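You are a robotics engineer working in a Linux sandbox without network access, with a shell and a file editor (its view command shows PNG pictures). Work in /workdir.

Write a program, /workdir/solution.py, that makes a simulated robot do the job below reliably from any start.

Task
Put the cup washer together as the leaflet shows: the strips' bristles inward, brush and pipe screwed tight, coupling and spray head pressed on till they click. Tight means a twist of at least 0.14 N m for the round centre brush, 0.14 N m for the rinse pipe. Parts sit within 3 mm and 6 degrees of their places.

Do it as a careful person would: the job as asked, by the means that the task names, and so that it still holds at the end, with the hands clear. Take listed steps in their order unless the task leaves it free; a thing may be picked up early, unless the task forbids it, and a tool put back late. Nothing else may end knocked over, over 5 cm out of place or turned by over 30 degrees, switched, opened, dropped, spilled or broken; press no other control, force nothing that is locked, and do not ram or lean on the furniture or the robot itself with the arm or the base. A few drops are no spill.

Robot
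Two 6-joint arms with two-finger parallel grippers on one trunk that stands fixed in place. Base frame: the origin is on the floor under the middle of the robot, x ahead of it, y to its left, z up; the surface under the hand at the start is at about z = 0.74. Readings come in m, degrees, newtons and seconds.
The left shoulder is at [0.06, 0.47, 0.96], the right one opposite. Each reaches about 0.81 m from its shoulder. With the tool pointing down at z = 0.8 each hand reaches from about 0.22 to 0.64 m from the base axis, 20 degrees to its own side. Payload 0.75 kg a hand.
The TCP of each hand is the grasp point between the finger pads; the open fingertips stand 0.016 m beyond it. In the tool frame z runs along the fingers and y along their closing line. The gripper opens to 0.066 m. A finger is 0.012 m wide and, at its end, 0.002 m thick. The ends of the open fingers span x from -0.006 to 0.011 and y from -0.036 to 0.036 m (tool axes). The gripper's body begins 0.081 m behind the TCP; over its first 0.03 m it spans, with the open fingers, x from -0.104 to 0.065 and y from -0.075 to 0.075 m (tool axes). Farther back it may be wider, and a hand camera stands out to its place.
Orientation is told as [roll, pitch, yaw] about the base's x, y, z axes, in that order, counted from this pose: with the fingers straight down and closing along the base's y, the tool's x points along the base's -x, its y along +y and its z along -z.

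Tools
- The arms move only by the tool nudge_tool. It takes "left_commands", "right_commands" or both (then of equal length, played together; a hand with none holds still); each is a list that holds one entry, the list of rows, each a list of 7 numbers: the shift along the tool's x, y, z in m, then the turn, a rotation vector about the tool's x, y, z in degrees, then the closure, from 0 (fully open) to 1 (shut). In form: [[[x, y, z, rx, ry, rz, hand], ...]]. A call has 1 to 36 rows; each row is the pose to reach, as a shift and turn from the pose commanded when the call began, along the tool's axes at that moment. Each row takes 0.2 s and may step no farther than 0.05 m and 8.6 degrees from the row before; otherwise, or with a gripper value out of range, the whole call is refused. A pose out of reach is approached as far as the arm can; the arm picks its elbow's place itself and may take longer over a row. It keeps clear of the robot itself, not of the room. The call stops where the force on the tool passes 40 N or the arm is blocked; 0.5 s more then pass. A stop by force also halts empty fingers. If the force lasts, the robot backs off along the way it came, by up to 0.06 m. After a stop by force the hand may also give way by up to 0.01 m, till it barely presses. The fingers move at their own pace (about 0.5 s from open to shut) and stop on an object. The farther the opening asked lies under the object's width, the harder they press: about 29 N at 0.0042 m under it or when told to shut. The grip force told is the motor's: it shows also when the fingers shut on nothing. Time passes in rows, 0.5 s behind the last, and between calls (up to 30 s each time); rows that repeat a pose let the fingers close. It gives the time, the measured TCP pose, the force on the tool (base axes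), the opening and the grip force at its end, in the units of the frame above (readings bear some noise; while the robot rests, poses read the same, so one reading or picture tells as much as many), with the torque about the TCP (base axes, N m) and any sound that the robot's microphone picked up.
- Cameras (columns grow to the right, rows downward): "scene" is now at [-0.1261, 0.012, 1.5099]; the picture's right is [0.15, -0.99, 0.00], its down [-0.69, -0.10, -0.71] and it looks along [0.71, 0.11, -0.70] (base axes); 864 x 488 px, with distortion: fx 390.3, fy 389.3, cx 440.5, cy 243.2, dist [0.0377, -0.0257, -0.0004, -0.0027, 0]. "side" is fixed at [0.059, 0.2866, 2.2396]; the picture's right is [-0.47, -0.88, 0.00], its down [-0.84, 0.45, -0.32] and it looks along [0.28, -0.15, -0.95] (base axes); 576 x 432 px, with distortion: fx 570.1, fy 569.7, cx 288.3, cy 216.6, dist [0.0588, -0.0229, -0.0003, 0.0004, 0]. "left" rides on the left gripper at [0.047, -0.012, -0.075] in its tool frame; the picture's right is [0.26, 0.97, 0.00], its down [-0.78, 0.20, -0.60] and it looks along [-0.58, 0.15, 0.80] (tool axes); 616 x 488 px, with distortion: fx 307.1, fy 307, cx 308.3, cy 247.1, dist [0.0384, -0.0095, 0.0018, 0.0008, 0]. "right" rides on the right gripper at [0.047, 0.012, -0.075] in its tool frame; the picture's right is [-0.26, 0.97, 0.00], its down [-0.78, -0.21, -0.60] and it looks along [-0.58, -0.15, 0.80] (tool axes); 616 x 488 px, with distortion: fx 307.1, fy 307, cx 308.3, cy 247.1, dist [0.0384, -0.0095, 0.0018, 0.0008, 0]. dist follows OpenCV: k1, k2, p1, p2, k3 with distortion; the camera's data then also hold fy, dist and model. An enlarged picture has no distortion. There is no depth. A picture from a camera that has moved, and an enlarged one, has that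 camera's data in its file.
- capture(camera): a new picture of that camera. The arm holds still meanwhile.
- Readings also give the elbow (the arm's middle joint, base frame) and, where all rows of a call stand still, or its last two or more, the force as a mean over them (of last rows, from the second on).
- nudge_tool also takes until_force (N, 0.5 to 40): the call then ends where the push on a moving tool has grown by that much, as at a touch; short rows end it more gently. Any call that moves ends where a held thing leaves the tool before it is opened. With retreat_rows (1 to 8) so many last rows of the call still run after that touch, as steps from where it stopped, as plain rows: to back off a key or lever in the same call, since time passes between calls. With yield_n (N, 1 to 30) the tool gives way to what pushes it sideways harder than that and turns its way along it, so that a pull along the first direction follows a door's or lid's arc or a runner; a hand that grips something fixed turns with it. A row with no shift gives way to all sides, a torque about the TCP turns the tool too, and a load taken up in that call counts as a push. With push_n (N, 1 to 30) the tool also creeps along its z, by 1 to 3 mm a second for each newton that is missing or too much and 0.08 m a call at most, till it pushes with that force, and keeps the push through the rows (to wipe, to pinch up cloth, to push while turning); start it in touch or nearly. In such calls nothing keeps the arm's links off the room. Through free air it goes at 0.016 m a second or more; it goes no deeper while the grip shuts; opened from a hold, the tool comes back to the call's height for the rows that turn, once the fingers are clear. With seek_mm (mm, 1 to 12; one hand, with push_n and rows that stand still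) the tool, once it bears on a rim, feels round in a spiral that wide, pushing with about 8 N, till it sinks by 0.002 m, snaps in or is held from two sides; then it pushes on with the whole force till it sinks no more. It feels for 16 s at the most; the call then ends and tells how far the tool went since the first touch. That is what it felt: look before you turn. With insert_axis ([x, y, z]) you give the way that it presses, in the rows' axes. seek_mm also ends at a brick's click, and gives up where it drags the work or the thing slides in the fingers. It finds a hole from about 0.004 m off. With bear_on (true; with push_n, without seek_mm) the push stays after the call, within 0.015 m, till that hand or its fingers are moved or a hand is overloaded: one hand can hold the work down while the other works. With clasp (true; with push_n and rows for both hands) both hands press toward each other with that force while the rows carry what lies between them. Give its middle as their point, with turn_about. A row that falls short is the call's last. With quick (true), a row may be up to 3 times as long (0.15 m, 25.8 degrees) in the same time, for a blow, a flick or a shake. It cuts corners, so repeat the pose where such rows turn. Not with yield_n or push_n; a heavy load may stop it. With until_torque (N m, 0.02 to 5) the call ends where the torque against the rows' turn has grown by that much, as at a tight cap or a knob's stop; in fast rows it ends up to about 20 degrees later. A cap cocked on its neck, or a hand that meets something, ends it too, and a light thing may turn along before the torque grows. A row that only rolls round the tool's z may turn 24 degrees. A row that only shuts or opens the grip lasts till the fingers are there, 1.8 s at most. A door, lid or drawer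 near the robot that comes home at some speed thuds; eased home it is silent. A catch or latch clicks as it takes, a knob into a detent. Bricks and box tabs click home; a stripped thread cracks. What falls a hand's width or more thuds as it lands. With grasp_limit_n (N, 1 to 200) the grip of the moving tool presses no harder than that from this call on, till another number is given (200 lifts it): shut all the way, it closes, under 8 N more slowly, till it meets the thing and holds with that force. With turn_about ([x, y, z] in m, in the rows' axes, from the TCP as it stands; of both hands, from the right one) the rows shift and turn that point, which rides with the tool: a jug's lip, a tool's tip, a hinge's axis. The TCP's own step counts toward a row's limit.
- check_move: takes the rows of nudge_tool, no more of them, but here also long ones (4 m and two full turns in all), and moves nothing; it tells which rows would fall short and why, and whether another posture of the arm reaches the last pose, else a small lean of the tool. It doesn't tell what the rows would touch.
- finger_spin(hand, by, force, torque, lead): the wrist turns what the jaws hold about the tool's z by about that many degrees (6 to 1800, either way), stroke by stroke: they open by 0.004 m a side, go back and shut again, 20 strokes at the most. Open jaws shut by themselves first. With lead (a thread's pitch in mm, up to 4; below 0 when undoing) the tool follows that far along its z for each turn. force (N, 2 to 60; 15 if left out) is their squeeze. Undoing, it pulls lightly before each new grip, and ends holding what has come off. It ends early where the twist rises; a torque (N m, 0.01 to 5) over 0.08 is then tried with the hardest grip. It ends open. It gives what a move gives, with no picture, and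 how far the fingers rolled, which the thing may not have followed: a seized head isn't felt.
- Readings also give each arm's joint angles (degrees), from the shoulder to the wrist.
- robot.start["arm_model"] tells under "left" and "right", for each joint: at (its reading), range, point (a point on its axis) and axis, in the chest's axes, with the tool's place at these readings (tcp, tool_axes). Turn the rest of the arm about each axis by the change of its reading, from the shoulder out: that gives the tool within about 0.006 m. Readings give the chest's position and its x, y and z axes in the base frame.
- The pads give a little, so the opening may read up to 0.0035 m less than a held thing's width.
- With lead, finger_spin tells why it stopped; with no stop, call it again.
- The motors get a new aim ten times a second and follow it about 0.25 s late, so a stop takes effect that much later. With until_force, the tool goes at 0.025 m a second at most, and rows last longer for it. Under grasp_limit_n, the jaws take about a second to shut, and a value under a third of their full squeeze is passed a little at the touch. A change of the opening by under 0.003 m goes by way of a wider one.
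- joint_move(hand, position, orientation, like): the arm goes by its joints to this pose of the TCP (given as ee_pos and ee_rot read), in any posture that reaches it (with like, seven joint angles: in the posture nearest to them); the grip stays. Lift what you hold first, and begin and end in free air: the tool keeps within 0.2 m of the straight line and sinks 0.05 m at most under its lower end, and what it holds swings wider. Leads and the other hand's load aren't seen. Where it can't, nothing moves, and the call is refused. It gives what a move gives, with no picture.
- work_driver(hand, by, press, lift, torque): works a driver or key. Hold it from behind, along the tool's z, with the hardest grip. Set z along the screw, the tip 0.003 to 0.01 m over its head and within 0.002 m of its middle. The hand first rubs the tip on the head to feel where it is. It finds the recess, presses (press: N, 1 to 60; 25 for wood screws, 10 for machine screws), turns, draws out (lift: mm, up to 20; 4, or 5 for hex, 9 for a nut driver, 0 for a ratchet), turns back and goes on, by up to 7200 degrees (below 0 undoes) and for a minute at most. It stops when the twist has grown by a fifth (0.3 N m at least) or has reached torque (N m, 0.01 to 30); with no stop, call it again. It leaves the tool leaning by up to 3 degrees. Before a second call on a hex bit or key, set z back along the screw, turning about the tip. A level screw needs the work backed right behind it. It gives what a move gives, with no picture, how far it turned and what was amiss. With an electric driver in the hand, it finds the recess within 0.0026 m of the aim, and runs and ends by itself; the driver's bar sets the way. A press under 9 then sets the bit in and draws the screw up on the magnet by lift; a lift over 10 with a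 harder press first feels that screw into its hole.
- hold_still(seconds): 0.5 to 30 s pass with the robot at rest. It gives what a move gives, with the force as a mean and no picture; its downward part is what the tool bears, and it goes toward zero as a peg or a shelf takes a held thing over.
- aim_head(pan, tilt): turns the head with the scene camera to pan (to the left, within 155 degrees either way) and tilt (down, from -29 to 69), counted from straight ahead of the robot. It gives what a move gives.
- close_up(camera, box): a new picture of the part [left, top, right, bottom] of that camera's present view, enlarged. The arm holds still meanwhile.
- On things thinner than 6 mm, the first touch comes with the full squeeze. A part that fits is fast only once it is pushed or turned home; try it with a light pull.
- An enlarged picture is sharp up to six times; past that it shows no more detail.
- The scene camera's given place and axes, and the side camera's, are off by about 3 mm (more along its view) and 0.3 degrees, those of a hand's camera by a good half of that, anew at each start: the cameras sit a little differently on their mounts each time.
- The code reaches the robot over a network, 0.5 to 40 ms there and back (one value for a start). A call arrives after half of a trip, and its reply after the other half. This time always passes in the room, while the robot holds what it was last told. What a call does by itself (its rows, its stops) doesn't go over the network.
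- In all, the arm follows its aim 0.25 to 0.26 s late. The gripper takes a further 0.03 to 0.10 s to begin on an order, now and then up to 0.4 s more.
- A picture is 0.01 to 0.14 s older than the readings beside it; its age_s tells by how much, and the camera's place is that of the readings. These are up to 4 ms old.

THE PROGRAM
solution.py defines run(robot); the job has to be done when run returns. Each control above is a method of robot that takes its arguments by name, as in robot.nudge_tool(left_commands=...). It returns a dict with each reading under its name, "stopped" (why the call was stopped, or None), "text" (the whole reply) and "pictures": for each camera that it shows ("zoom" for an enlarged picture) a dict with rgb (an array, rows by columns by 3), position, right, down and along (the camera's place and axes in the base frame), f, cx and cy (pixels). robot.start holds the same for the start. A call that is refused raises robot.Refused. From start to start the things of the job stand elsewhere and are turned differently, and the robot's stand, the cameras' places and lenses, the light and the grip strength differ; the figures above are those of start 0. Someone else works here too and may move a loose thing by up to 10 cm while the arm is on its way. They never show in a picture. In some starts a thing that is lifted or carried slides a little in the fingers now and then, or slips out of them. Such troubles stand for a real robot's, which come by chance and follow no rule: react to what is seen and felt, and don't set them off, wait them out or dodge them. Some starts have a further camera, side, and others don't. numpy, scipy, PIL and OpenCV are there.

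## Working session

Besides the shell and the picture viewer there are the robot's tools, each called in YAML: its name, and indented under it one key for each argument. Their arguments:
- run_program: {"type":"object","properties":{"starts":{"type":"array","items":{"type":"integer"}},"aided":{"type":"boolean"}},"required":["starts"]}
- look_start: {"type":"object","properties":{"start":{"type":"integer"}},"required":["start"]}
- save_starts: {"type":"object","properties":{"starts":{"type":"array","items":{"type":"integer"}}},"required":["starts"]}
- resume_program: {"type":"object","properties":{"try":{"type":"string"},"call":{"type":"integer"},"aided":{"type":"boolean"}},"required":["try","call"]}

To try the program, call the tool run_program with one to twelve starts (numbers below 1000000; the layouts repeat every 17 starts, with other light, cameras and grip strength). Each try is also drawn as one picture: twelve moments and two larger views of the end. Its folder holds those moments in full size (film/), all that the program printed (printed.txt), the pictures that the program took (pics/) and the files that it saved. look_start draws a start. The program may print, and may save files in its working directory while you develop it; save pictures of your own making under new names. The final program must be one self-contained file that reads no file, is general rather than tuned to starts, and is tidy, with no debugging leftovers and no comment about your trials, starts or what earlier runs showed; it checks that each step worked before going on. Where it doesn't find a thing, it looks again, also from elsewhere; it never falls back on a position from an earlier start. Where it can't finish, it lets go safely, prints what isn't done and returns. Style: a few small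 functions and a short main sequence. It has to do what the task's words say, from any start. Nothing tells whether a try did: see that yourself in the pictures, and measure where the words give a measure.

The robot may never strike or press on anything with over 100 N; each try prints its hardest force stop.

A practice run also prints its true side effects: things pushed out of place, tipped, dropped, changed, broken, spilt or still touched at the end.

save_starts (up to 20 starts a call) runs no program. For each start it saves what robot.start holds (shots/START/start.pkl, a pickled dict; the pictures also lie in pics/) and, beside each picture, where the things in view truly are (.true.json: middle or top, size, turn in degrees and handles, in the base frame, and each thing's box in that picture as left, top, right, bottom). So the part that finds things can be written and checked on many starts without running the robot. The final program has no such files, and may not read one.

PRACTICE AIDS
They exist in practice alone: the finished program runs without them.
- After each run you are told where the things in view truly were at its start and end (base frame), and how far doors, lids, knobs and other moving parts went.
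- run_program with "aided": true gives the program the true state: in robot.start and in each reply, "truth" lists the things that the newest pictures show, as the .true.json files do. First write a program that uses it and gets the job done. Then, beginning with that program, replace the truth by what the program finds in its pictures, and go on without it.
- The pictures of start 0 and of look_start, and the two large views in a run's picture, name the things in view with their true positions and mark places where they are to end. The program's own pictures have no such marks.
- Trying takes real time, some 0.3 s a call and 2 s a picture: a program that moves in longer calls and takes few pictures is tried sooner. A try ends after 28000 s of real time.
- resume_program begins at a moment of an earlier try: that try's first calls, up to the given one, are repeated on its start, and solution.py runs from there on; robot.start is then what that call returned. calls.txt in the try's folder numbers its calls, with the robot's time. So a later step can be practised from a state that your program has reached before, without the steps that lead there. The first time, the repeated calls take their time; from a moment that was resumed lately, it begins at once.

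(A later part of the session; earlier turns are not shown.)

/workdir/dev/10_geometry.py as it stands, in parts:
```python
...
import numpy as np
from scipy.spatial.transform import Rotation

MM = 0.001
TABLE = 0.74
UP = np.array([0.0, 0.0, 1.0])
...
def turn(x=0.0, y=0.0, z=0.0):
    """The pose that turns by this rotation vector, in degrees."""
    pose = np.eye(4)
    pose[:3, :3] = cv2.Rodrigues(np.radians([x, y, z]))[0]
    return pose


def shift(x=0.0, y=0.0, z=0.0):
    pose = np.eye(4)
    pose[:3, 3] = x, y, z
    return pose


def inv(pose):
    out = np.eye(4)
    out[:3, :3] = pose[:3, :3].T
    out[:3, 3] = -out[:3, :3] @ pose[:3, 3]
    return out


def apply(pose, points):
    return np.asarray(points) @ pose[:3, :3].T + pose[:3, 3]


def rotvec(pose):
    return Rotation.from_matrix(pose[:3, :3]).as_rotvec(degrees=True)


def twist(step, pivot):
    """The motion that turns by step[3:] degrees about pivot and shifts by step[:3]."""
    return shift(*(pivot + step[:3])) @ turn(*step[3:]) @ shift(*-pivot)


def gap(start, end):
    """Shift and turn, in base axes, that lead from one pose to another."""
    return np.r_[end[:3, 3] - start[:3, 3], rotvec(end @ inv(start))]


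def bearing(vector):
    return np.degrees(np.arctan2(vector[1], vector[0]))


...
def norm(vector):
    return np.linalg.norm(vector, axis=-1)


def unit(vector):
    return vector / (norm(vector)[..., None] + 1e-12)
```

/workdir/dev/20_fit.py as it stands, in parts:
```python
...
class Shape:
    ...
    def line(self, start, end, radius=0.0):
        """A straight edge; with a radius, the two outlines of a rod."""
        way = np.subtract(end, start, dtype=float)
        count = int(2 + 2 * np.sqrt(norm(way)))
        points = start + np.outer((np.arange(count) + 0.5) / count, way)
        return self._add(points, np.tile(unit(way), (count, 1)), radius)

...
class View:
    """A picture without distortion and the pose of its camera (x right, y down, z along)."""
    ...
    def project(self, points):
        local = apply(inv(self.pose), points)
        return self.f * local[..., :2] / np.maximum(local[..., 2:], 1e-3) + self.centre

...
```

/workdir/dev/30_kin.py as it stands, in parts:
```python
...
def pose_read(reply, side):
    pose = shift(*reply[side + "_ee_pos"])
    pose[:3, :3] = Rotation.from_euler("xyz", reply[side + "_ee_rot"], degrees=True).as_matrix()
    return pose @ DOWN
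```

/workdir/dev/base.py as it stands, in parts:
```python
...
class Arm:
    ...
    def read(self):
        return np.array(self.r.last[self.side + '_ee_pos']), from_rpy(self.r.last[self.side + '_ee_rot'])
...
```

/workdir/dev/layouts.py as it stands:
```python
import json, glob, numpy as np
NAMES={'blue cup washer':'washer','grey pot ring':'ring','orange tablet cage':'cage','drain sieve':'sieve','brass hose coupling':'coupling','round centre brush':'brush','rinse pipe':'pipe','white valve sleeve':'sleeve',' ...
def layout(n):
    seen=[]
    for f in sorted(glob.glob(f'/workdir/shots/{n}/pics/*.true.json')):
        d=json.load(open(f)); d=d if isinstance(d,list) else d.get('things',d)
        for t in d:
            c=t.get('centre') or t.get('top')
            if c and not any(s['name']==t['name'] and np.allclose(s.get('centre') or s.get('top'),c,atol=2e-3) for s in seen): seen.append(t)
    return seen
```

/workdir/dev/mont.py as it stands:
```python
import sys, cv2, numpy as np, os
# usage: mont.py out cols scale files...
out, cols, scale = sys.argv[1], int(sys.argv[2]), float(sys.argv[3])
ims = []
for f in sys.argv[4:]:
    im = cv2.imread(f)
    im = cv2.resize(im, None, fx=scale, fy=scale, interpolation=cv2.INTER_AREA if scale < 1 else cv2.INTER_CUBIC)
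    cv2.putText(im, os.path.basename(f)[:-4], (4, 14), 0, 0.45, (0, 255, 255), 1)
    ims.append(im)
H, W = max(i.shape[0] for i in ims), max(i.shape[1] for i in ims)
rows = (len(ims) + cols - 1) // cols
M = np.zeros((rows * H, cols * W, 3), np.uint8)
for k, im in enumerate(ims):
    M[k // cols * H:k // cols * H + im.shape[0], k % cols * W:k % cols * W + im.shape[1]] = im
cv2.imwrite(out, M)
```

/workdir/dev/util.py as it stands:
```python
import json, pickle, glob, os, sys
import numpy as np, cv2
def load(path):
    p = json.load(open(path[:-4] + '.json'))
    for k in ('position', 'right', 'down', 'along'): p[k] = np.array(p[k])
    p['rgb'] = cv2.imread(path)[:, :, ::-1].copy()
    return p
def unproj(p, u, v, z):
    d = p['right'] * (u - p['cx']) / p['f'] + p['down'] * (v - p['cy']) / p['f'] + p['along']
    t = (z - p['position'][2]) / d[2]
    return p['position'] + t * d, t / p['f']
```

View /workdir/view/a.png

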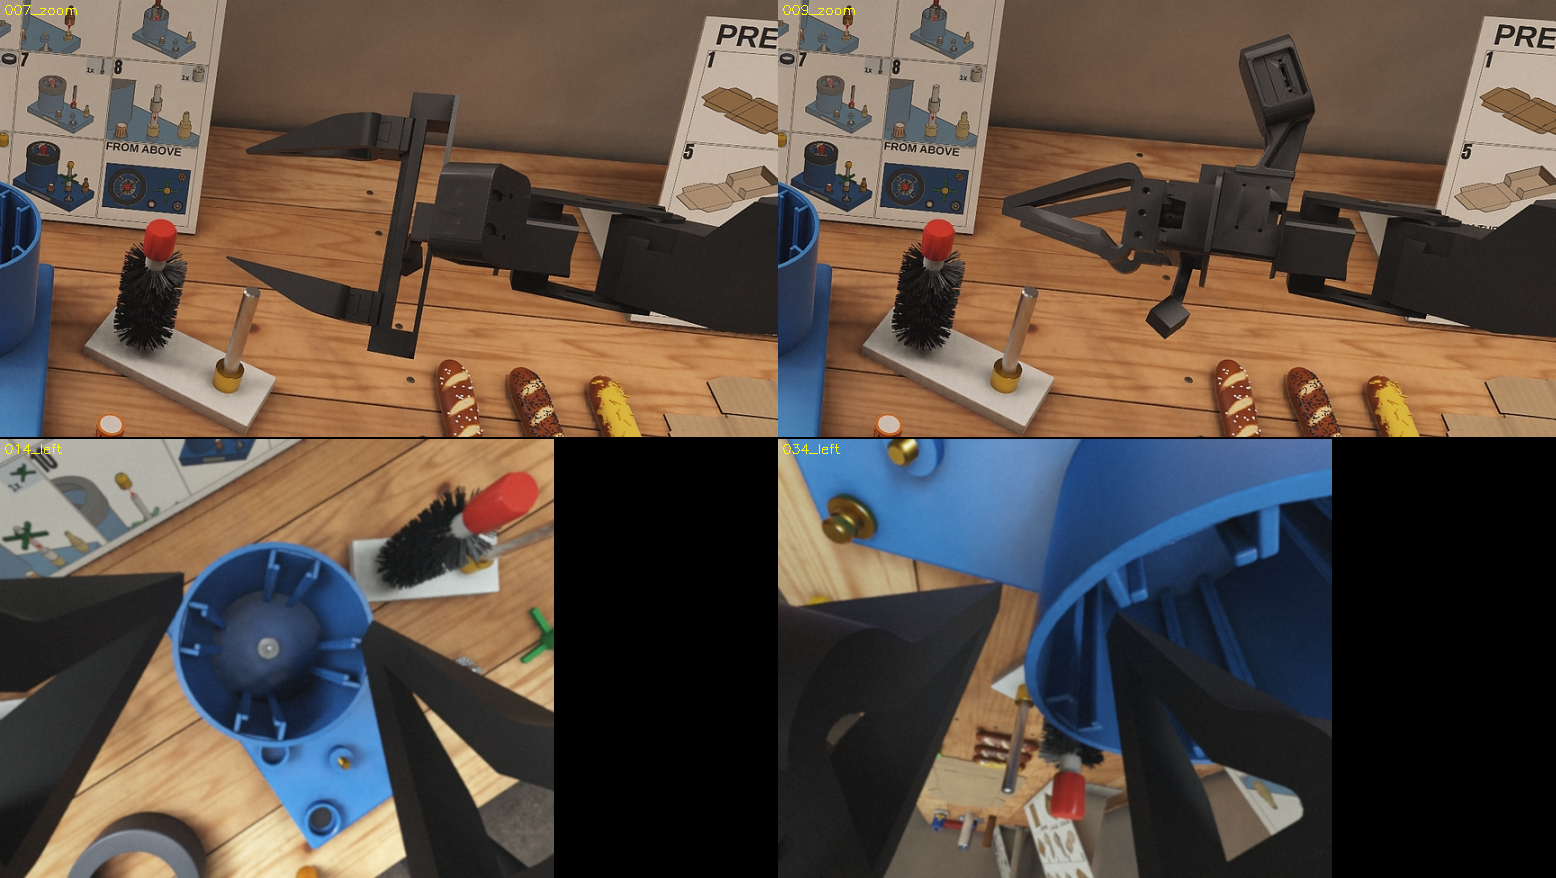

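```bash
cd /workdir; cat > dev/finger.py <<'E'
import sys; sys.path.insert(0,'/workdir/dev')
from util import *
exec(open('dev/10_geometry.py').read()); exec(open('dev/20_fit.py').read()); exec(open('dev/30_kin.py').read())
L=pickle.load(open('runs/005_start0/log.pkl','rb'))
F=np.array([[x,y,z] for z,xs,ys in((16,(-1,4),(0,1)),(-52,(-28,27),(0,25))) for x in xs for y in ys],float)
ims=[]
for n,s in((7,'right'),(9,'right'),(14,'left'),(34,'left')):
    v=View(load(glob.glob('runs/005_start0/pics/%03d_*.png'%n)[0])); r=[l[2] for l in L[:n+1] if 'left_ee_pos' in l[2]][-1]
    T=pose_read(r,s); w=r[s+'_gripper_width']*500; im=v.rgb[:,:,::-1].copy(); im=(255*(im/255)**0.55).astype(np.uint8); print(n,w,(inv(T)@v.pose)[:3].round(4))
    for g in(1,-1):
        px=v.project(apply(T,(F+[0,w,0])*[1,g,1]*MM))
        for i in range(8):
            for j in range(i):
                if bin(i^j).count('1')==1: cv2.line(im,tuple(px[i].astype(int)),tuple(px[j].astype(int)),(0,0,255),1,cv2.LINE_AA)
    if n<10:
        B=np.array([[x,y,z] for z in(-81,-111) for x in(-104,65) for y in(-75,75)]); px=v.project(apply(T,B*MM))
        for i in range(8):
            for j in range(i):
                if bin(i^j).count('1')==1: cv2.line(im,tuple(px[i].astype(int)),tuple(px[j].astype(int)),(0,255,0),1,cv2.LINE_AA)
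    cv2.imwrite(f'view/w{len(ims)}.png',im); ims.append(im)
E
python3 dev/finger.py; python3 dev/mont.py view/a.png 2 0.9 view/w[0-3].png
```

```text
7 33.050000000000004 [[ 0.4023  0.0848  0.9116 -0.6392]
 [-0.1667  0.9858 -0.0182  0.072 ]
 [-0.9002 -0.1446  0.4107 -0.094 ]]
9 33.050000000000004 [[-0.1607  0.987  -0.0078  0.0626]
 [-0.4058 -0.0733 -0.911   0.641 ]
 [-0.8997 -0.1432  0.4123 -0.0952]]
14 33.050000000000004 [[ 2.561e-01 -7.762e-01 -5.761e-01  4.780e-02]
 [ 9.667e-01  2.060e-01  1.521e-01 -1.350e-02]
 [ 6.000e-04 -5.958e-01  8.031e-01 -7.530e-02]]
34 2.1 [[ 0.2524 -0.7455 -0.6168  0.0468]
 [ 0.9669  0.1704  0.1897 -0.0068]
 [-0.0363 -0.6443  0.7639 -0.0611]]
```

View /workdir/view/a.png

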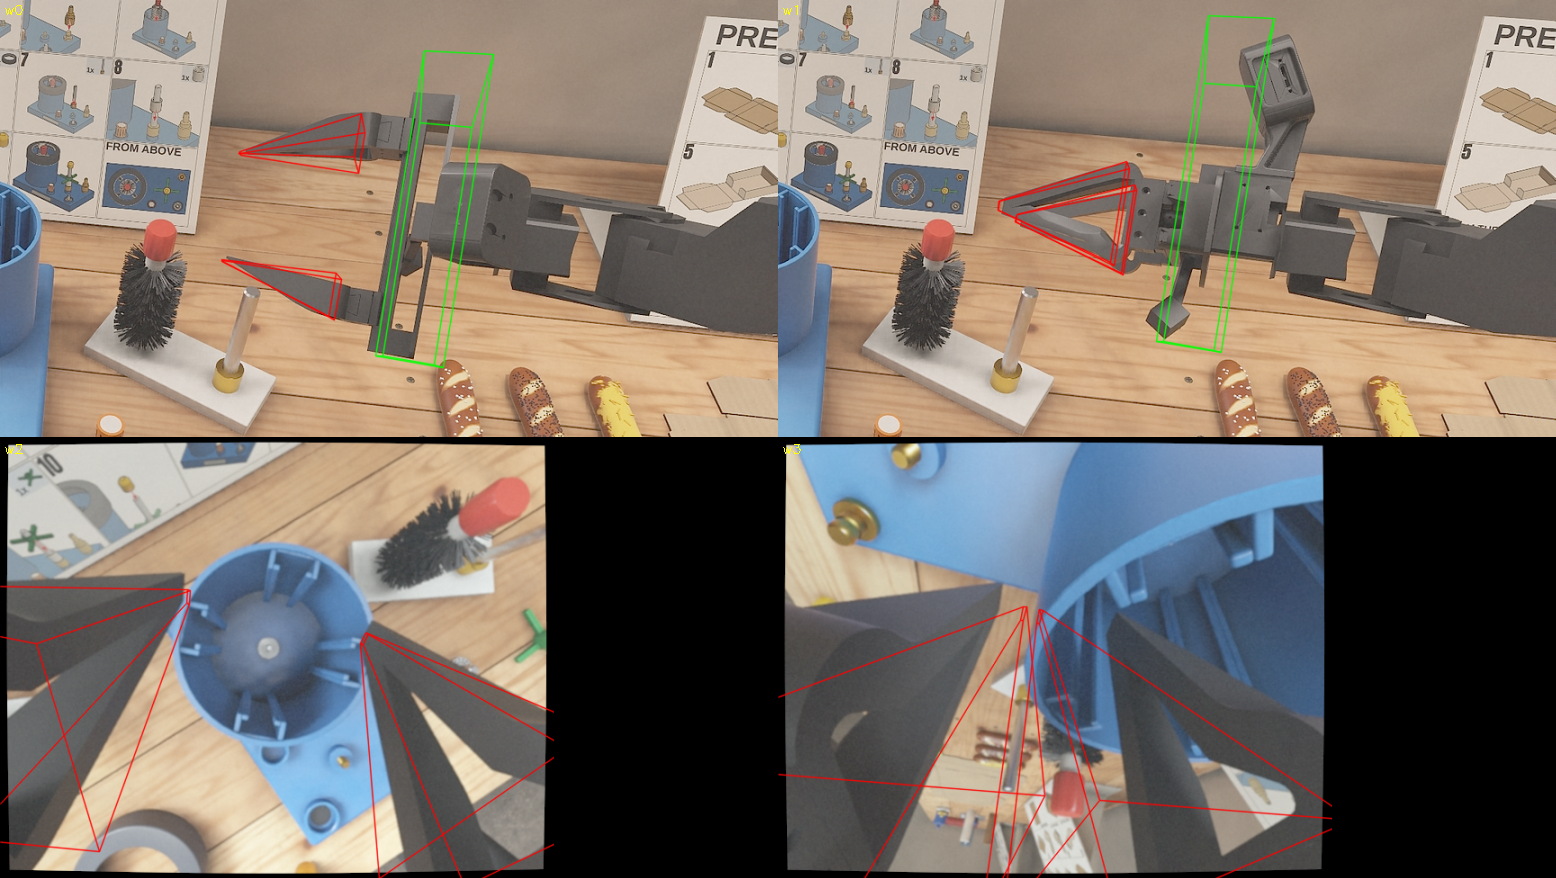

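```bash
cd /workdir; cat > dev/finger.py <<'E'
import sys; sys.path.insert(0,'/workdir/dev')
from util import *
exec(open('dev/10_geometry.py').read()); exec(open('dev/20_fit.py').read()); exec(open('dev/30_kin.py').read())
F=np.array([[x,y,z] for z,xs,ys in((16,(1,7),(0,1.5)),(-52,(-26,30),(4,28))) for x in xs for y in ys],float)
for k,s in enumerate(('left','right')):
    ims=[];M=[]
    for n in range(17):
        st=pickle.load(open(f'shots/{n}/start.pkl','rb')); v=View(st['pictures'][s]); T=pose_read(st,s); M.append(inv(T)@v.pose)
        A=np.array([[307/v.f,0,308-307/v.f*v.centre[0]],[0,307/v.f,244-307/v.f*v.centre[1]]]); ims.append(cv2.warpAffine(v.rgb,A,(616,488)))
    M=np.array(M); print(s,M.mean(0)[:3].round(4),M.std(0)[:3,3].round(4), [round(pickle.load(open(f'shots/{n}/start.pkl','rb'))['pictures'][s]['f']) for n in range(17)])
    im=(255*(np.mean(ims,0)/255)**0.6).astype(np.uint8)[:,:,::-1].copy(); v.pose=M[0]; v.f=307; v.centre=np.array([308,244])
    for g in(1,-1):
        px=v.project((F+[0,33,0])*[1,g,1]*MM)
        for i in range(8):
            for j in range(i):
                if bin(i^j).count('1')==1: cv2.line(im,tuple(px[i].astype(int)),tuple(px[j].astype(int)),(0,0,255),1,cv2.LINE_AA)
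    cv2.imwrite(f'view/w{k}.png',im)
E
python3 dev/finger.py; python3 dev/mont.py view/a.png 2 1.2 view/w[0-1].png
```

```text
left [[ 2.565e-01 -7.756e-01 -5.768e-01  4.720e-02]
 [ 9.666e-01  2.059e-01  1.530e-01 -1.250e-02]
 [ 1.000e-04 -5.967e-01  8.025e-01 -7.590e-02]] [0.0008 0.001  0.0002] [307, 307, 307, 307, 307, 307, 307, 307, 307, 307, 307, 307, 307, 307, 307, 307, 307]
right [[-2.551e-01 -7.760e-01 -5.769e-01  4.710e-02]
 [ 9.669e-01 -2.045e-01 -1.525e-01  1.240e-02]
 [ 4.000e-04 -5.967e-01  8.025e-01 -7.580e-02]] [0.0003 0.0003 0.0001] [307, 307, 307, 307, 307, 307, 307, 307, 307, 307, 307, 307, 307, 307, 307, 307, 307]
```

View /workdir/view/a.png

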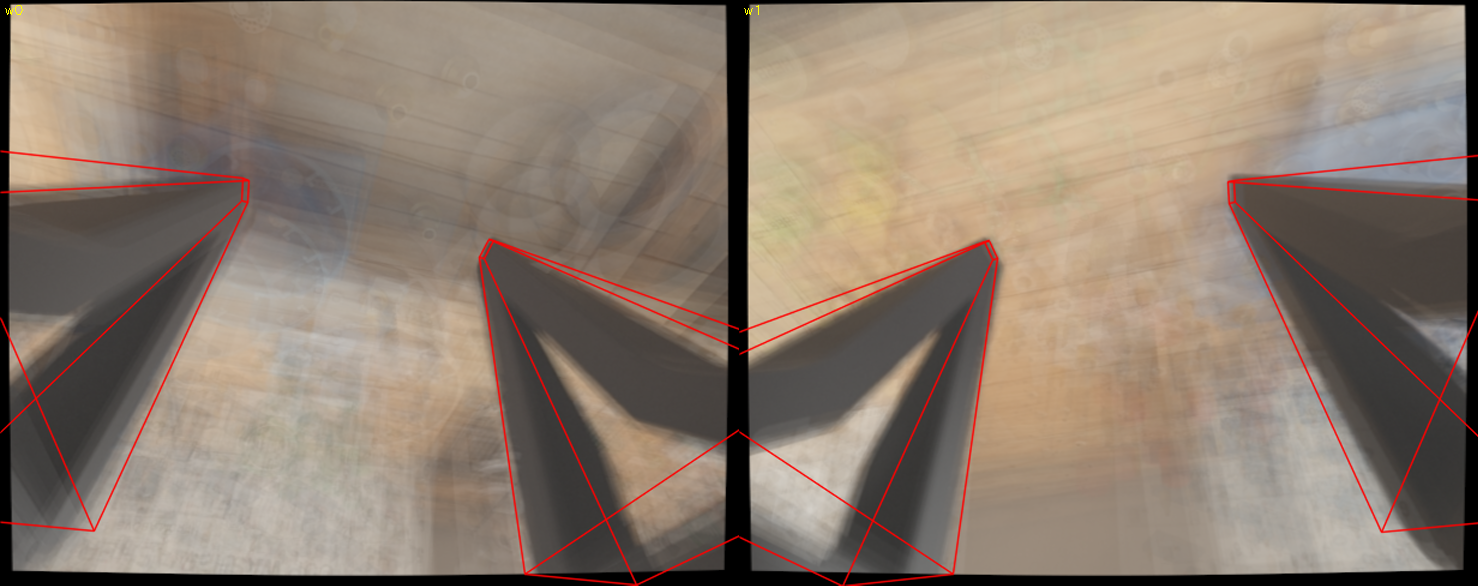

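```bash
cd /workdir; python3 dev/mont.py view/a.png 4 0.46 $(for n in 1 2 3 4 5 6 7 8 9 10 11 12 13 14 15 16; do echo shots/$n/pics/000_scene.png; done)
```

```text
(no output)
```

View /workdir/view/a.png

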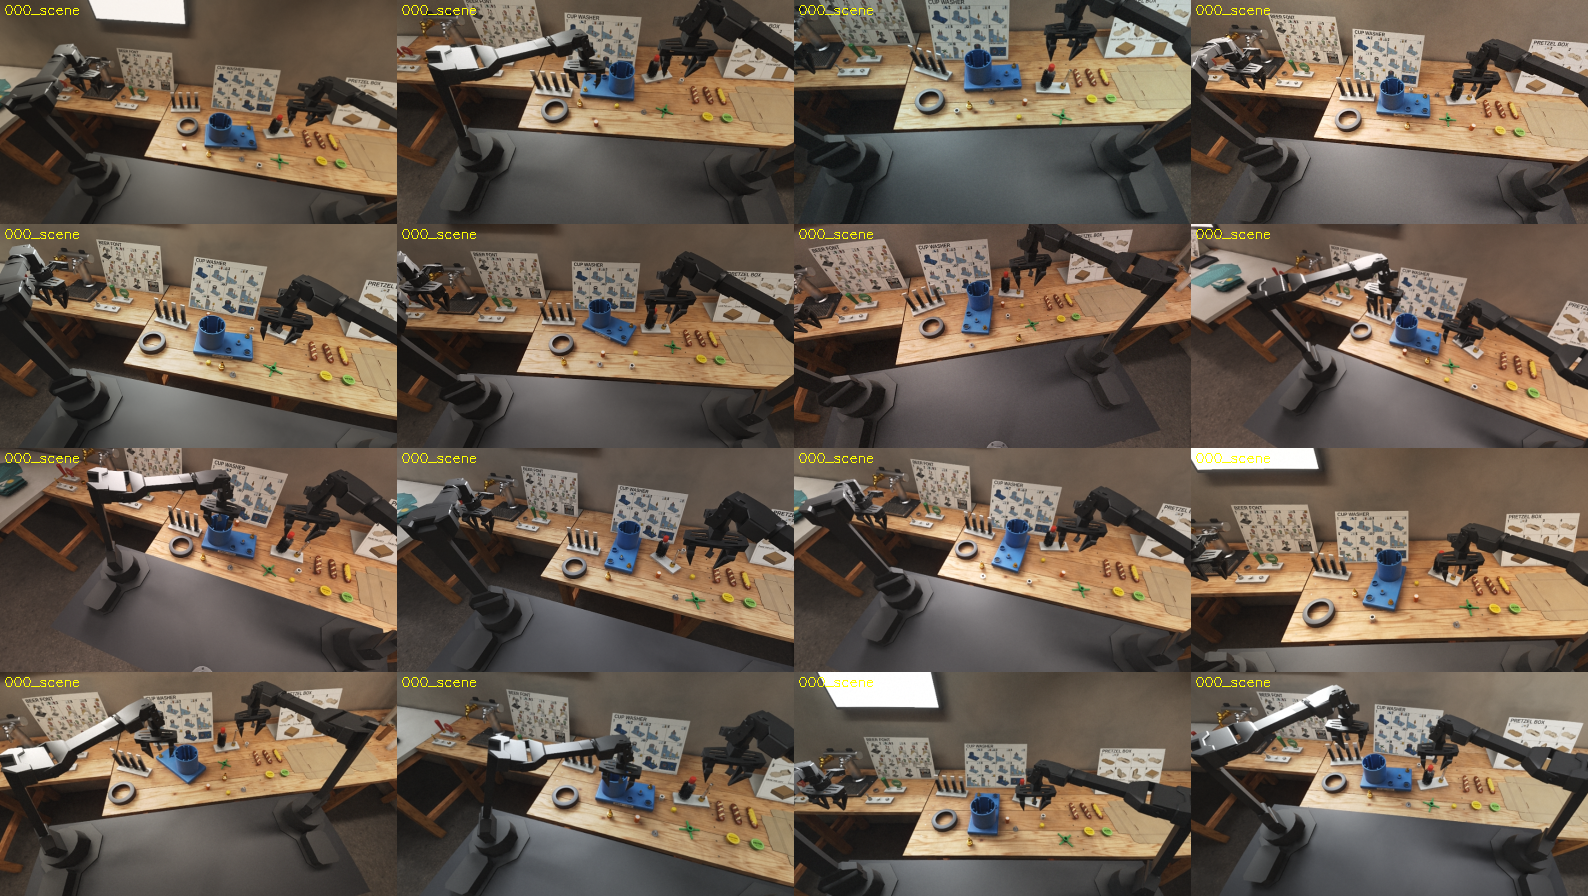

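```bash
cd /workdir; mkdir -p dev/old; mv dev/e[1-5].py dev/base.py dev/look[78]*.py dev/ident*.py dev/errmodel.py dev/err.pkl dev/finger.py dev/old/; cp dev/20_fit.py dev/old/20_fit_v1.py; mv dev/calib_washer.py dev/old/
python3 - <<'E'
s=open('dev/10_geometry.py').read()
s=s.replace("from scipy.spatial.transform import Rotation","from scipy.spatial import ConvexHull\nfrom scipy.spatial.transform import Rotation")
s=s.replace('''def gap(start, end):
    """Shift and turn, in base axes, that lead from one pose to another."""
    return np.r_[end[:3, 3] - start[:3, 3], rotvec(end @ inv(start))]
''','''def gap(start, end, pivot=None):
    """The step, in base axes and about pivot, whose twist leads from one pose to another."""
    pivot, motion = start[:3, 3] if pivot is None else pivot, end @ inv(start)
    return np.r_[apply(motion, pivot) - pivot, rotvec(motion)]
''')
s=s.replace("cv2.Rodrigues(np.radians([x, y, z]))[0]","cv2.Rodrigues(np.radians(np.array([x, y, z], float)))[0]")
open('dev/10_geometry.py','w').write(s)
E
cat > dev/20_fit.py <<'E'
# ---------------------------------------------------------------- shapes, and fitting them to pictures

class Shape:
    """Edges and solids of a thing in its own frame. The builders take millimetres."""

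    def __init__(self):
        self.samples = np.zeros((0, 7))
        self.tubes, self.hulls, self.clouds = [], [], []

    def _edge(self, points, tangents, radius):
        for r in sorted({radius, -radius}):
            rows = np.c_[points * MM, tangents, np.full(len(points), r * MM)]
            self.samples = np.vstack([self.samples, rows])
        return self

    def circle(self, r, z, at=(0, 0), fillet=0.0):
        rim = ring_of(24 + 6 * round(r / 4))
        return self._edge((r - fillet) * rim + (*at, z), np.cross(UP, rim), fillet)

    def line(self, start, end, radius=0.0):
        """A straight edge; with a radius, the two outlines of a rod."""
        way = np.subtract(end, start, dtype=float)
        count = int(2 + 2 * np.sqrt(norm(way)))
        points = start + np.outer((np.arange(count) + 0.5) / count, way)
        return self._edge(points, np.tile(unit(way), (count, 1)), radius)

    def tube(self, r, low, high, at=(0, 0), bore=0.0):
        self.tubes.append(np.array([*at, r, bore, low, high]) * MM)
        self.clouds.append(np.vstack([r * ring_of(24) + (*at, z) for z in (low, high)]) * MM)
        return self

    def drum(self, r, low, high, at=(0, 0), bore=0.0, fillet=0.0):
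        """A tube with its outlines and rims."""
        self.tube(r - fillet / 3, low, high - fillet / 3, at, bore).line((*at, low + 1), (*at, high - fillet - 1), r)
        self.circle(r, low, at).circle(r, high - fillet, at, fillet)
        return self.circle(bore, high, at) if bore else self

    def hull(self, corners):
        self.clouds.append(np.array(corners) * MM)
        self.hulls.append(np.unique(ConvexHull(self.clouds[-1]).equations.round(6), axis=0))
        return self

    def box(self, low, high, place=np.eye(4), edges=False):
        corners = apply(place, list(itertools.product(*zip(low, high))))
        for a, b in itertools.combinations(range(8 * edges), 2):
            if a ^ b in (1, 2, 4):
                self.line(corners[a], corners[b])
        return self.hull(corners)

    def outline(self, eye):
        """Points and tangents of all edges as they would be seen from eye."""
        points, tangents, radius = self.samples[:, :3], self.samples[:, 3:6], self.samples[:, 6:]
        across = unit(np.cross(tangents, eye - points))
        toward = np.cross(across, tangents)
        sine = radius / np.maximum(np.abs(((eye - points) * toward).sum(1, keepdims=True)), 2 * np.abs(radius) + 1e-6)
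        return points + radius * (across * np.sqrt(1 - sine ** 2) + toward * sine), tangents

    def hides(self, points, eye):
        """Which points lie behind the solids, seen from eye."""
        way, far = unit(eye - points) + 1e-9, norm(eye - points)
        depth = np.zeros(len(points))
        for x, y, r, bore, low, high in self.tubes:
            ends = np.sort((np.array([low, high]) - points[:, 2:]) / way[:, 2:], 1).clip(0, far[:, None])
            offset, flat = points[:, :2] - (x, y), (way[:, :2] ** 2).sum(1)
            middle = -(offset * way[:, :2]).sum(1) / flat
            for radius, sign in ((r - 0.2 * MM, 1), (bore and bore + 0.2 * MM, -1)):
                half = np.sqrt(np.maximum(middle ** 2 - ((offset ** 2).sum(1) - radius ** 2) / flat, 0))
                depth += sign * (np.minimum(ends[:, 1], middle + half) - np.maximum(ends[:, 0], middle - half)).clip(0)
        for planes in self.hulls:
            slope = way @ planes[:, :3].T
            cross = -(points @ planes[:, :3].T + planes[:, 3] + 0.1 * MM) / slope
            leave = np.minimum(np.where(slope > 0, cross, np.inf).min(1), far)
            depth += (leave - np.where(slope < 0, cross, 0).max(1).clip(0)).clip(0)
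        return depth > 1.2 * MM

    def distance(self, points):
        """About how far the points are from the solids; below zero inside."""
        nearest = np.full(points.shape[:-1], np.inf)
        for x, y, r, bore, low, high in self.tubes:
            radial = norm(points[..., :2] - (x, y))
            sideways = np.maximum(radial - r, bore - radial if bore else -1)
            nearest = np.minimum(nearest, np.maximum(sideways, np.maximum(low - points[..., 2], points[..., 2] - high)))
        for planes in self.hulls:
            nearest = np.minimum(nearest, (points @ planes[:, :3].T + planes[:, 3]).max(-1))
        return nearest


def ring_of(count):
    angles = np.linspace(0, 2 * np.pi, count, endpoint=False)
    return np.c_[np.cos(angles), np.sin(angles), 0 * angles]


class View:
    """An enlarged picture, its camera's pose (x right, y down, z along) and the (shape, pose) pairs in the way."""

    def __init__(self, picture):
        self.f, self.centre = picture["f"], np.array([picture["cx"], picture["cy"]])
        self.rgb = np.ascontiguousarray(picture["rgb"], np.uint8)
        self.size = np.array(self.rgb.shape[1::-1])
        self.pose = shift(*picture["position"])
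        self.pose[:3, :3] = Rotation.from_matrix(np.c_[picture["right"], picture["down"], picture["along"]]).as_matrix()
        self.hand, self._blurred = None, {}

    def project(self, points):
        local = apply(inv(self.pose), points)
        return self.f * local[..., :2] / np.maximum(local[..., 2:], 1e-3) + self.centre

    def on_plane(self, pixels, z):
        flat = (np.asarray(pixels, float) - self.centre) / self.f
        rays, eye = flat @ self.pose[:3, :2].T + self.pose[:3, 2], self.pose[:3, 3]
        return eye + rays * (z - eye[2]) / np.minimum(rays[..., 2:], -1e-3)

    def frames(self, pixels, margin=5):
        return ((pixels > margin) & (pixels < self.size - 1 - margin)).all(-1)

    def shows(self, points, bodies=()):
        """Which points are in the picture and hidden neither by the bodies nor by the camera's own hand."""
        seen = self.frames(self.project(points))
        for shape, pose in (*bodies, *([(self.hand[0], self.pose @ self.hand[1])] if self.hand else [])):
            seen[seen] = ~shape.hides(apply(inv(pose), points[seen]), apply(inv(pose), self.pose[:3, 3]))
        return seen

    def silhouette(self, shape, pose, shrink=1):
        mask = np.zeros(self.size[::-1] // shrink, np.uint8)
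        for cloud in shape.clouds:
            pixels = np.clip(self.project(apply(pose, cloud)) / shrink, -9999, 9999)
            cv2.fillConvexPoly(mask, cv2.convexHull(pixels.round().astype(np.int32)), 1)
        return mask

    def colours(self, pixels, blur=0.7):
        if blur not in self._blurred:
            self._blurred[blur] = cv2.GaussianBlur(self.rgb.astype(np.float32), (0, 0), blur)
        return sample(self._blurred[blur], pixels)

    def contrast(self, pixels, normals, blur):
        """How sharply the colour changes across the normals, between 0 and 1."""
        reach = normals * max(blur, 0.8)
        a, b = self.colours(pixels + reach, blur), self.colours(pixels - reach, blur)
        step = norm(a - b) / np.sqrt(norm(a + b) + 60)
        return step / (step + 1.0)


def sample(image, pixels):
    """The image's values at a table of pixels."""
    return cv2.remap(image, pixels.astype(np.float32), None, cv2.INTER_LINEAR, borderMode=cv2.BORDER_REPLICATE)


def visible_edges(shape, pose, view, others=()):
    """Places, pixels and picture normals of the shape's edges that the view shows."""
    points, tangents = shape.outline(apply(inv(pose), view.pose[:3, 3]))
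    points, tangents = apply(pose, points), tangents @ pose[:3, :3].T
    keep = view.shows(points, ((shape, pose), *others))
    pixels = view.project(points[keep])
    along = unit(view.project(points[keep] + tangents[keep] * 1e-4) - pixels)
    return points[keep], pixels, along[:, ::-1] * (1, -1), keep


def edge_offsets(view, pixels, normals, spread):
    """How far along its normal each edge is found in the picture, and with what weight."""
    blur = float(np.clip(round(spread / 3), 0.7, 2))
    steps = np.arange(-2.5 * spread - 1.5, 2.5 * spread + 1.6, blur * 0.7)
    rows = pixels[:, None] + steps[:, None] * normals[:, None]
    side = normals[:, None, ::-1] * (1.5, -1.5) * blur
    power = sum(view.contrast(rows + k * side, normals[:, None], blur) for k in (-1, 0, 1)) / 3
    before, here, after = power[:, :-2], power[:, 1:-1], power[:, 2:]
    peaks = steps[1:-1] + (steps[1] - steps[0]) * (after - before) / (2 * np.maximum(2 * here - before - after, 1e-6))
    weight = ((here > before) & (here >= after)) * here ** 3 * np.exp(-0.5 * (peaks / spread) ** 2)
    total = weight.sum(1)
    return (weight * peaks).sum(1) / (total + 1e-9), total / (total + 0.015)


def fit(shape, pose, views, sigma, pivot=None, others=(), prior=None, spreads=(8, 6, 4, 3, 2, 1.5, 1.5)):
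    """Move the shape till its edges lie on those in the views.

    sigma tells how far (m, degrees; base axes, about pivot) the truth may be from prior.
    Returns the pose, the share of the visible edges that were found, and the pose's covariance.
    """
    prior = pose if prior is None else prior
    pivot = prior[:3, 3] if pivot is None else pivot
    state, stiffness = gap(prior, pose, pivot), np.diag(1 / np.maximum(sigma, 1e-7) ** 2)
    for spread in spreads:
        matrix, pull, found, count = stiffness.copy(), -stiffness @ state, 0.0, 0
        for view in views:
            points, pixels, normals, _ = visible_edges(shape, pose, view, others)
            if len(points) == 0:
                continue
            offsets, weight = edge_offsets(view, pixels, normals, spread)
            local = apply(inv(view.pose), points)
            slope = np.c_[normals, -(normals * local[:, :2]).sum(1) / local[:, 2]] * view.f / local[:, 2:]
            slope = slope @ view.pose[:3, :3].T
            jacobian = np.c_[slope, np.radians(np.cross(points - pivot - state[:3], slope))]
            found, count = found + (weight * (np.abs(offsets) < spread)).sum(), count + len(points)
            weight = weight / (1 + (offsets / spread) ** 2) / (spread ** 2 * (1 + len(points) / 60))
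            matrix += jacobian.T @ (jacobian * weight[:, None])
            pull += jacobian.T @ (offsets * weight)
        state = state + np.linalg.solve(matrix, pull)
        pose = twist(state, pivot) @ prior
    return pose, found / max(count, 30), np.linalg.inv(matrix)


def best_shifts(shape, pose, view, reach, others=(), count=2):
    """The shifts in the picture, up to reach pixels, at which the shape's edges match best."""
    _, pixels, normals, _ = visible_edges(shape, pose, view, others)
    if len(pixels) < 10:
        return []
    pick = np.linspace(0, len(pixels) - 1, min(len(pixels), 200)).astype(int)
    steps = np.linspace(-reach, reach, 41)
    grid, blur = np.stack(np.meshgrid(steps, steps), -1).reshape(-1, 2), 2.0 if reach > 30 else 1.0
    spots = pixels[pick] + grid[:, None]
    across = view.contrast(spots, normals[pick][None], blur)
    along = view.contrast(spots, normals[pick][None, :, ::-1] * (1, -1), blur)
    score = ((across - 0.7 * along) * view.frames(spots)).mean(1)
    shifts = []
    for _ in range(count):
        shifts.append(grid[score.argmax()])
        score[norm(grid - shifts[-1]) < 8] = -1
    return shifts


E
cat > dev/25_shapes.py <<'E'
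# ---------------------------------------------------------------- the washer, its parts and the hand

POT, CAGE, SIEVE, STUD, NIPPLE = (-68, 0), (26, -54), (118, -52), (72, 0), (120, 54)


def washer_shape():
    shape = Shape().box((-146.8, -78.8, 7), (146.8, 78.8, 30.8))
    corners = [(-144.5, -76.5), (144.5, -76.5), (144.5, 76.5), (-144.5, 76.5)]
    for z, k in itertools.product((9.5, 28.5), range(4)):
        shape.line((*corners[k - 1], z), (*corners[k], z), 3.5)
    shape.drum(64.3, 32, 154, POT, 60.2).circle(11, 39.5, POT).circle(2.7, 55, POT)
    shape.drum(16, 32, 46, CAGE, 13).drum(19, 32, 40.5, SIEVE, 16)
    shape.drum(13, 32, 44, STUD).drum(4.6, 44, 59, STUD, fillet=1)
    shape.drum(13, 32, 38.5, NIPPLE).drum(7.4, 38.5, 57.5, NIPPLE, fillet=1.5)
    for k, side in itertools.product(range(4), (1, -1)):
        rib = [(56, 13.9), (48, 13.9), (48, 9.5), (46, 9.5), (46, 16.2), (56, 16.2)]
        rib = apply(shift(*POT, 152) @ turn(z=45 + 90 * k), [(x, side * y, 0) for x, y in rib])
        for a in (0, 3, 4):
            shape.line(rib[a], rib[a + 1])
    return shape


def hand_shape(opening):
    """The fingers, in the tool's frame."""
    shape = Shape()
    for side in (1, -1):
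        shape.hull([(x, side * (y + opening / 2 / MM), z) for z, xs, ys in
                    ((17, (0, 8), (0, 2)), (-52, (-28, 29), (3, 28)), (-81, (-20, 20), (3, 28))) for x in xs for y in ys])
    return shape


WASHER = washer_shape()


E
cat > dev/30_kin.py <<'E'
# ---------------------------------------------------------------- the arms' kinematics

SHOULDER = {"left": np.array([0.06, 0.47, 0.96]), "right": np.array([0.06, -0.47, 0.96])}
UPPER, FORE, HAND, CRANK = 0.3059, 0.3, 0.1997, 11.31
DOWN = turn(y=180)
LOWEST, HIGHEST = np.array([-170, -95, 30, -120, 15, -168]), np.array([170, 66, 165, 120, 121, 168])
STIFFNESS = np.array([75, 265, 227, 56, 300, 60])  # N m per radian
DRAG = np.array([0.23, 0.6, 0.42, 0.1, 0.15, 0.22])  # degrees that a joint trails for its friction
WEIGHTS = np.array([[0, 0, 0], [3.5, 2.3, 0], [0, 2.3, 1.35], [0, 0, 1.35], [0, 0, 1.35], [0, 0, 0]])  # N m of level links


def chain(side, q):
    """The frames after each of the six joints, and that of the TCP."""
    links = (shift(*SHOULDER[side]) @ turn(z=q[0]), turn(y=q[1] + CRANK), shift(z=UPPER) @ turn(y=q[2] - CRANK),
             turn(z=q[3]), shift(z=FORE) @ turn(y=q[4]), turn(z=q[5]), shift(z=HAND))
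    return list(itertools.accumulate(links, np.matmul))


def forward(side, q):
    return chain(side, q)[-1]


def inverse(side, pose):
    """Joint angles (degrees, elbow up) for a TCP pose or an array of them; too far gives a straight elbow."""
    x, y, z = np.moveaxis(pose[..., :3, 3] - HAND * pose[..., :3, 2] - SHOULDER[side], -1, 0)
    far = np.minimum(np.sqrt(x * x + y * y + z * z), UPPER + FORE - 1e-6)
    inner = np.arccos(np.clip((UPPER ** 2 + far ** 2 - FORE ** 2) / (2 * UPPER * far), -1, 1))
    bend = np.arccos(np.clip((far ** 2 - UPPER ** 2 - FORE ** 2) / (2 * UPPER * FORE), -1, 1))
    heading, lean = np.arctan2(y, x), np.arctan2(np.hypot(x, y), z) - inner
    forearm = Rotation.from_euler("ZY", np.stack([heading, lean + bend], -1)).as_matrix()
    rest = np.swapaxes(forearm, -1, -2) @ pose[..., :3, :3]
    angles = (heading, lean, bend, np.arctan2(rest[..., 1, 2], rest[..., 0, 2]),
              np.arccos(np.clip(rest[..., 2, 2], -1, 1)), np.arctan2(rest[..., 2, 1], -rest[..., 2, 0]))
    return np.degrees(np.stack(angles, -1)) + (0, -CRANK, CRANK, 0, 0, 0)


def leeway(side, pose):
    """How many degrees the joints keep from their limits; below zero the pose is out of reach."""
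    q = inverse(side, pose)
    return np.minimum(q - LOWEST, HIGHEST - q).min(-1)


def give(side, q, push):
    """By how many degrees the joints yield to the arm's weight while the TCP pushes with this force."""
    *frames, tcp = chain(side, q)
    axes = np.array([frame[:3, k] for frame, k in zip(frames, (2, 1, 1, 2, 1, 2))])
    levers = axes @ np.cross(UP, [frames[1][:3, 2], frames[2][:3, 2], tcp[:3, 2]]).T
    torques = np.cross(axes, tcp[:3, 3] - np.array(frames)[:, :3, 3]) @ push - (levers * WEIGHTS).sum(1)
    return np.degrees(torques / STIFFNESS)


def pose_read(reply, side):
    pose = shift(*reply[side + "_ee_pos"])
    pose[:3, :3] = Rotation.from_euler("xyz", reply[side + "_ee_rot"], degrees=True).as_matrix()
    return pose @ DOWN


def tool_at(point, heading, tilt):
    """The TCP pose whose fingers close level and lean by tilt toward heading."""
    return shift(*point) @ turn(z=heading) @ turn(y=180 - tilt)


E
cat > dev/40_arm.py <<'E'
# ---------------------------------------------------------------- moving an arm

OPENING = 0.066


class Trouble(Exception):
    """A step did not work."""


class Arm:
    """One soft arm. Its poses are true ones: the readings plus the joints' estimated offsets."""

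    def __init__(self, robot, side):
        self.robot, self.side = robot, side
        self.offset, self.bias, self.closure, self.sounds = np.zeros(6), np.zeros(6), 0.0, ""
        self.home = tool_at((0.28, np.copysign(0.55, SHOULDER[side][1]), 1.08), np.copysign(20, SHOULDER[side][1]), 0)
        self.note(robot.start)
        self.aim = self.read + give(side, self.read, np.zeros(3))

    def note(self, reply):
        self.reply, self.read = reply, inverse(self.side, pose_read(reply, self.side))
        self.width = reply[self.side + "_gripper_width"]

    @property
    def pose(self):
        return forward(self.side, self.read + self.offset)

    def reset(self, pose):
        """Go to a pose by the joints, after which the commanded pose is known exactly."""
        angles = Rotation.from_matrix((pose @ DOWN)[:3, :3]).as_euler("xyz", degrees=True)
        self.note(self.robot.joint_move(hand=self.side, position=pose[:3, 3].tolist(), orientation=angles.tolist()))
        self.aim = inverse(self.side, pose)

    def send(self, aims, **options):
        """Play commanded joint angles as rows, with rows between where the steps are too long."""
        rows = []
        for before, aim in zip([self.aim, *aims], aims):
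            poses = [forward(self.side, q) for q in np.linspace(before, aim, 13 if norm(aim - before) > 9 else 2)]
            steps = np.array([gap(a, b) for a, b in zip(poses, poses[1:])])
            count = max(norm(steps[:, :3]).max() / 0.046, norm(steps[:, 3:]).max() / 8.2) * len(steps)
            rows += list(np.linspace(before, aim, int(count) + 2)[1:])
        for first in range(0, len(rows), 36):
            steps = [inv(forward(self.side, self.aim)) @ forward(self.side, q) for q in rows[first:first + 36]]
            commands = [[[*step[:3, 3].tolist(), *rotvec(step).tolist(), self.closure] for step in steps]]
            self.note(self.robot.nudge_tool(**{self.side + "_commands": commands}, **options))
            self.aim = rows[first:first + 36][-1]
            if self.reply["stopped"]:
                self.aim = self.read
                return

    def follow(self, path, pushes=None, free=True):
        """Lead the joints along a path of true angles, aiming ahead by what weight, push and friction take.

        In free air, what they fall short teaches the bias.
        """
        path, aims = np.array(path) - self.offset, []
        pushes = np.zeros((len(path), 3)) if pushes is None else pushes
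        for before, q, push in zip([self.read, *path], path, pushes):
            way, rest = np.clip((q - before) / 0.1, -1, 1), q + give(self.side, q, push) + self.bias
            aims.append(rest + DRAG * way)
        self.send(aims + [aims[-1]] * 2 + [rest])
        if free and not self.reply["stopped"]:
            self.bias += 0.4 * np.clip(path[-1] - self.read, -1, 1) * np.abs(way)

    def track(self, goal, step=0.012):
        """The joint angles along the straight way to a pose."""
        start, way = self.pose, gap(self.pose, goal)
        count = int(max(norm(way[:3]) / step, norm(way[3:]) / 6)) + 1
        return [inverse(self.side, twist(way * (k + 1) / count, start[:3, 3]) @ start) for k in range(count)]

    def line(self, goal, step=0.012, free=True):
        self.follow(self.track(goal, step), free=free)

    def settle(self, goal, within=0.0012, tries=3):
        """Go to a pose, and again while the hand ends too far from it."""
        for _ in range(tries):
            self.line(goal)
            if norm(gap(self.pose, goal)[:3]) < within:
                return

    def swing(self, goal):
        self.follow([inverse(self.side, goal)])

    def grip(self, opening):
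        self.closure = float(np.clip(1 - opening / OPENING, 0, 1))
        self.send([self.aim] * 3)


E
cat > dev/45_rig.py <<'E'
# ---------------------------------------------------------------- cameras and calibration

BLOCKS = {"left": [1, 1, 1.5, 3, 3, 3], "right": [1, 1, 1.5, 3, 3, 3],
          "left camera": [0.001] * 3 + [0.2] * 3, "right camera": [0.001] * 3 + [0.2] * 3,
          "scene camera": [0.003, 0.003, 0.005, 0.3, 0.3, 0.3], "washer": [0, 0, 0.0003, 0, 0, 0]}


class Rig:
    """The cameras, with a Kalman filter for the joints' offsets, the cameras' mounts and the washer's place."""

    def __init__(self, robot, arms):
        self.robot, self.arms = robot, arms
        self.state, self.covariance = np.zeros((len(BLOCKS), 6)), np.diag(np.ravel(list(BLOCKS.values())) ** 2)
        self.lenses = {name: View(robot.start["pictures"][name]) for name in ("left", "right", "scene")}
        self.mounts = {side: inv(pose_read(robot.start, side)) @ self.lenses[side].pose for side in arms}

    @property
    def washer(self):
        return shift(z=TABLE) @ shift(*self.state[-1, :3]) @ turn(*self.state[-1, 3:])

    def place_washer(self, pose):
        """Forget where the washer was and take it to be near this pose."""
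        self.state[-1, [0, 1, 5]] = *pose[:2, 3], bearing(pose[:3, 0])
        for k, sigma in ((-6, 0.03), (-5, 0.03), (-1, 10)):
            self.covariance[k] = self.covariance[:, k] = 0
            self.covariance[k, k] = sigma ** 2

    def true_camera(self, name, given, state):
        block = dict(zip(BLOCKS, state))
        if name in self.arms:
            read = self.arms[name].read
            given = forward(name, read + block[name]) @ inv(forward(name, read)) @ given
        return given @ twist(block[name + " camera"], np.zeros(3))

    def look(self, name, points=None, least=0.25):
        """An enlarged picture of some points, or of all that the camera sees."""
        lens = self.lenses[name]
        if name in self.arms:
            lens.pose = self.arms[name].pose @ self.mounts[name]
        middle, half = lens.size / 2, lens.size / 2
        if points is not None:
            pixels = lens.project(points).clip(0, lens.size)
            half = half * np.clip((np.ptp(pixels, axis=0) / lens.size).max(), least, 1)
            middle = np.clip((pixels.min(0) + pixels.max(0)) / 2, half, lens.size - half)
        box = np.r_[middle - half, middle + half].round().astype(int).tolist()
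        view = View(self.robot.close_up(camera=name, box=box)["pictures"]["zoom"])
        view.name, view.given = name, view.pose
        view.pose = lens.pose = self.true_camera(name, view.given, self.state)
        if name in self.arms:
            view.hand = hand_shape(self.arms[name].width), inv(self.mounts[name])
        return view

    def expect(self, view):
        """How the washer's pose in the view, as a step about the camera, depends on the filter's state."""
        def seen(state):
            washer = shift(z=TABLE) @ shift(*state[-1, :3]) @ turn(*state[-1, 3:])
            return view.pose @ inv(self.true_camera(view.name, view.given, state)) @ washer
        steps = 1e-4 * np.eye(self.state.size).reshape(-1, *self.state.shape)
        return np.array([gap(self.washer, seen(self.state + step), view.pose[:3, 3]) for step in steps]).T / 1e-4

    def lock(self, view, others=()):
        """Fit the washer in a view, learn from it and set the view's pose by it. Returns the share of edges found."""
        eye, slopes = view.pose[:3, 3], self.expect(view)
        wobble = np.diag(np.r_[[0.0008] * 3, [0.25] * 3] ** 2) * (1 if view.name in self.arms else 0.02)
        expected = slopes @ self.covariance @ slopes.T + wobble
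        sigma, guesses = 1.5 * np.sqrt(np.diag(expected)), [self.washer]
        reach = view.f * np.radians(sigma[3:].max()) * 1.5
        if reach > 12 and view.name in self.arms:
            for roll in (-0.7 * sigma[5], 0, 0.7 * sigma[5]):
                rolled = view.pose @ turn(z=roll) @ inv(view.pose) @ self.washer
                guesses += [view.pose @ turn(*np.degrees([-down, right]) / view.f) @ inv(view.pose) @ rolled
                            for right, down in best_shifts(WASHER, rolled, view, reach, others)]
        fits = [fit(WASHER, guess, [view], sigma, eye, others, self.washer) for guess in guesses]
        pose, share, covariance = max(fits, key=lambda result: result[1])
        if share > 0.35:
            gain = self.covariance @ slopes.T @ np.linalg.inv(expected + covariance)
            self.state += (gain @ gap(self.washer, pose, eye)).reshape(self.state.shape)
            self.covariance -= gain @ slopes @ self.covariance
            self.arms["left"].offset, self.arms["right"].offset = self.state[:2]
            view.pose = self.washer @ inv(pose) @ view.pose
        return share


def find_washer(view):
    """The washer's pose from its blue outline in a view of the whole table, or None."""
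    red, green, blue = np.moveaxis(cv2.resize(view.rgb, view.size // 3, interpolation=cv2.INTER_AREA).astype(int), -1, 0)
    mask = cv2.morphologyEx(((blue > 1.45 * red + 4) & (blue > green)).astype(np.uint8), cv2.MORPH_OPEN, np.ones((3, 3)))
    count, labels, stats, middles = cv2.connectedComponentsWithStats(mask)
    if count < 2:
        return None
    largest = 1 + stats[1:, cv2.CC_STAT_AREA].argmax()
    mask, guesses = labels == largest, []
    middle = view.on_plane(3 * middles[largest], TABLE + 0.05)
    for yaw in range(0, 360, 10):
        pose = shift(*middle[:2], TABLE) @ turn(z=yaw)
        drawn = np.argwhere(view.silhouette(WASHER, pose, 3))
        if len(drawn):
            pose = shift(*(middle - view.on_plane(3 * drawn.mean(0)[::-1], TABLE + 0.05))) @ pose
            drawn = view.silhouette(WASHER, pose, 3) > 0
            guesses.append(((drawn & mask).sum() / (drawn | mask).sum(), pose))
    guesses = sorted(guesses, key=lambda guess: -guess[0])[:4]
    fits = [fit(WASHER, pose, [view], np.array([0.02, 0.02, 0, 0, 0, 8]), spreads=(9, 9, 6, 6, 4, 3, 2, 1.5)) for _, pose in guesses]
    pose, share, _ = max(fits, key=lambda result: result[1], default=(None, 0, None))
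    return pose if share > 0.3 else None


E
cat > dev/tools.py <<'E'
import sys; sys.path.insert(0,'/workdir/dev')
from util import *
import time
for _f in sorted(glob.glob('/workdir/dev/[0-8][0-9]_*.py')): exec(open(_f).read())
np.set_printoptions(precision=2, suppress=True, linewidth=200)
def draw(view,items,name=None,scale=1,gamma=1):
    im=cv2.resize(view.rgb[:,:,::-1],None,fx=scale,fy=scale,interpolation=cv2.INTER_CUBIC); im=(255*(im/255)**gamma).astype(np.uint8)
    for k,(sh,pose) in enumerate(items):
        _,px,_,_=visible_edges(sh,pose,view,[i for j,i in enumerate(items) if j!=k])
        for u,v in (px+0.5)*scale-0.5: cv2.circle(im,(int(u*16),int(v*16)),13,(0,0,255) if sh is WASHER else (255,255,0),-1,cv2.LINE_AA,4)
    if name: cv2.imwrite(name,im)
    return im
def show(g): return np.round(np.asarray(g)*[1e3,1e3,1e3,1,1,1],1)
E
cat > dev/t_find.py <<'E'
from tools import *
from layouts import layout
for n in range(17):
    p=pickle.load(open(f'shots/{n}/start.pkl','rb'))['pictures']['scene']; K=np.array([[p['f'],0,p['cx']],[0,p['f'],p['cy']],[0,0,1]]); p['rgb']=cv2.undistort(p['rgb'],K,np.array(p['dist'])); v=View(p)
    t=time.time(); W=find_washer(v); w=[t for t in layout(n) if 'washer' in t['name']][0]
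    print(n,None if W is None else show(gap(shift(*w['centre'][:2],TABLE)@turn(z=w['yaw']),W)),round(time.time()-t,2))
E
PYTHONPATH=dev python3 dev/t_find.py
```

```text
Traceback (most recent call last):
  File "/workdir/dev/t_find.py", line 1, in <module>
    from tools import *
  File "/workdir/dev/tools.py", line 2, in <module>
    from util import *
  File "/workdir/dev/util.py", line 2, in <module>
    import numpy as np, cv2
ModuleNotFoundError: No module named 'cv2'
```

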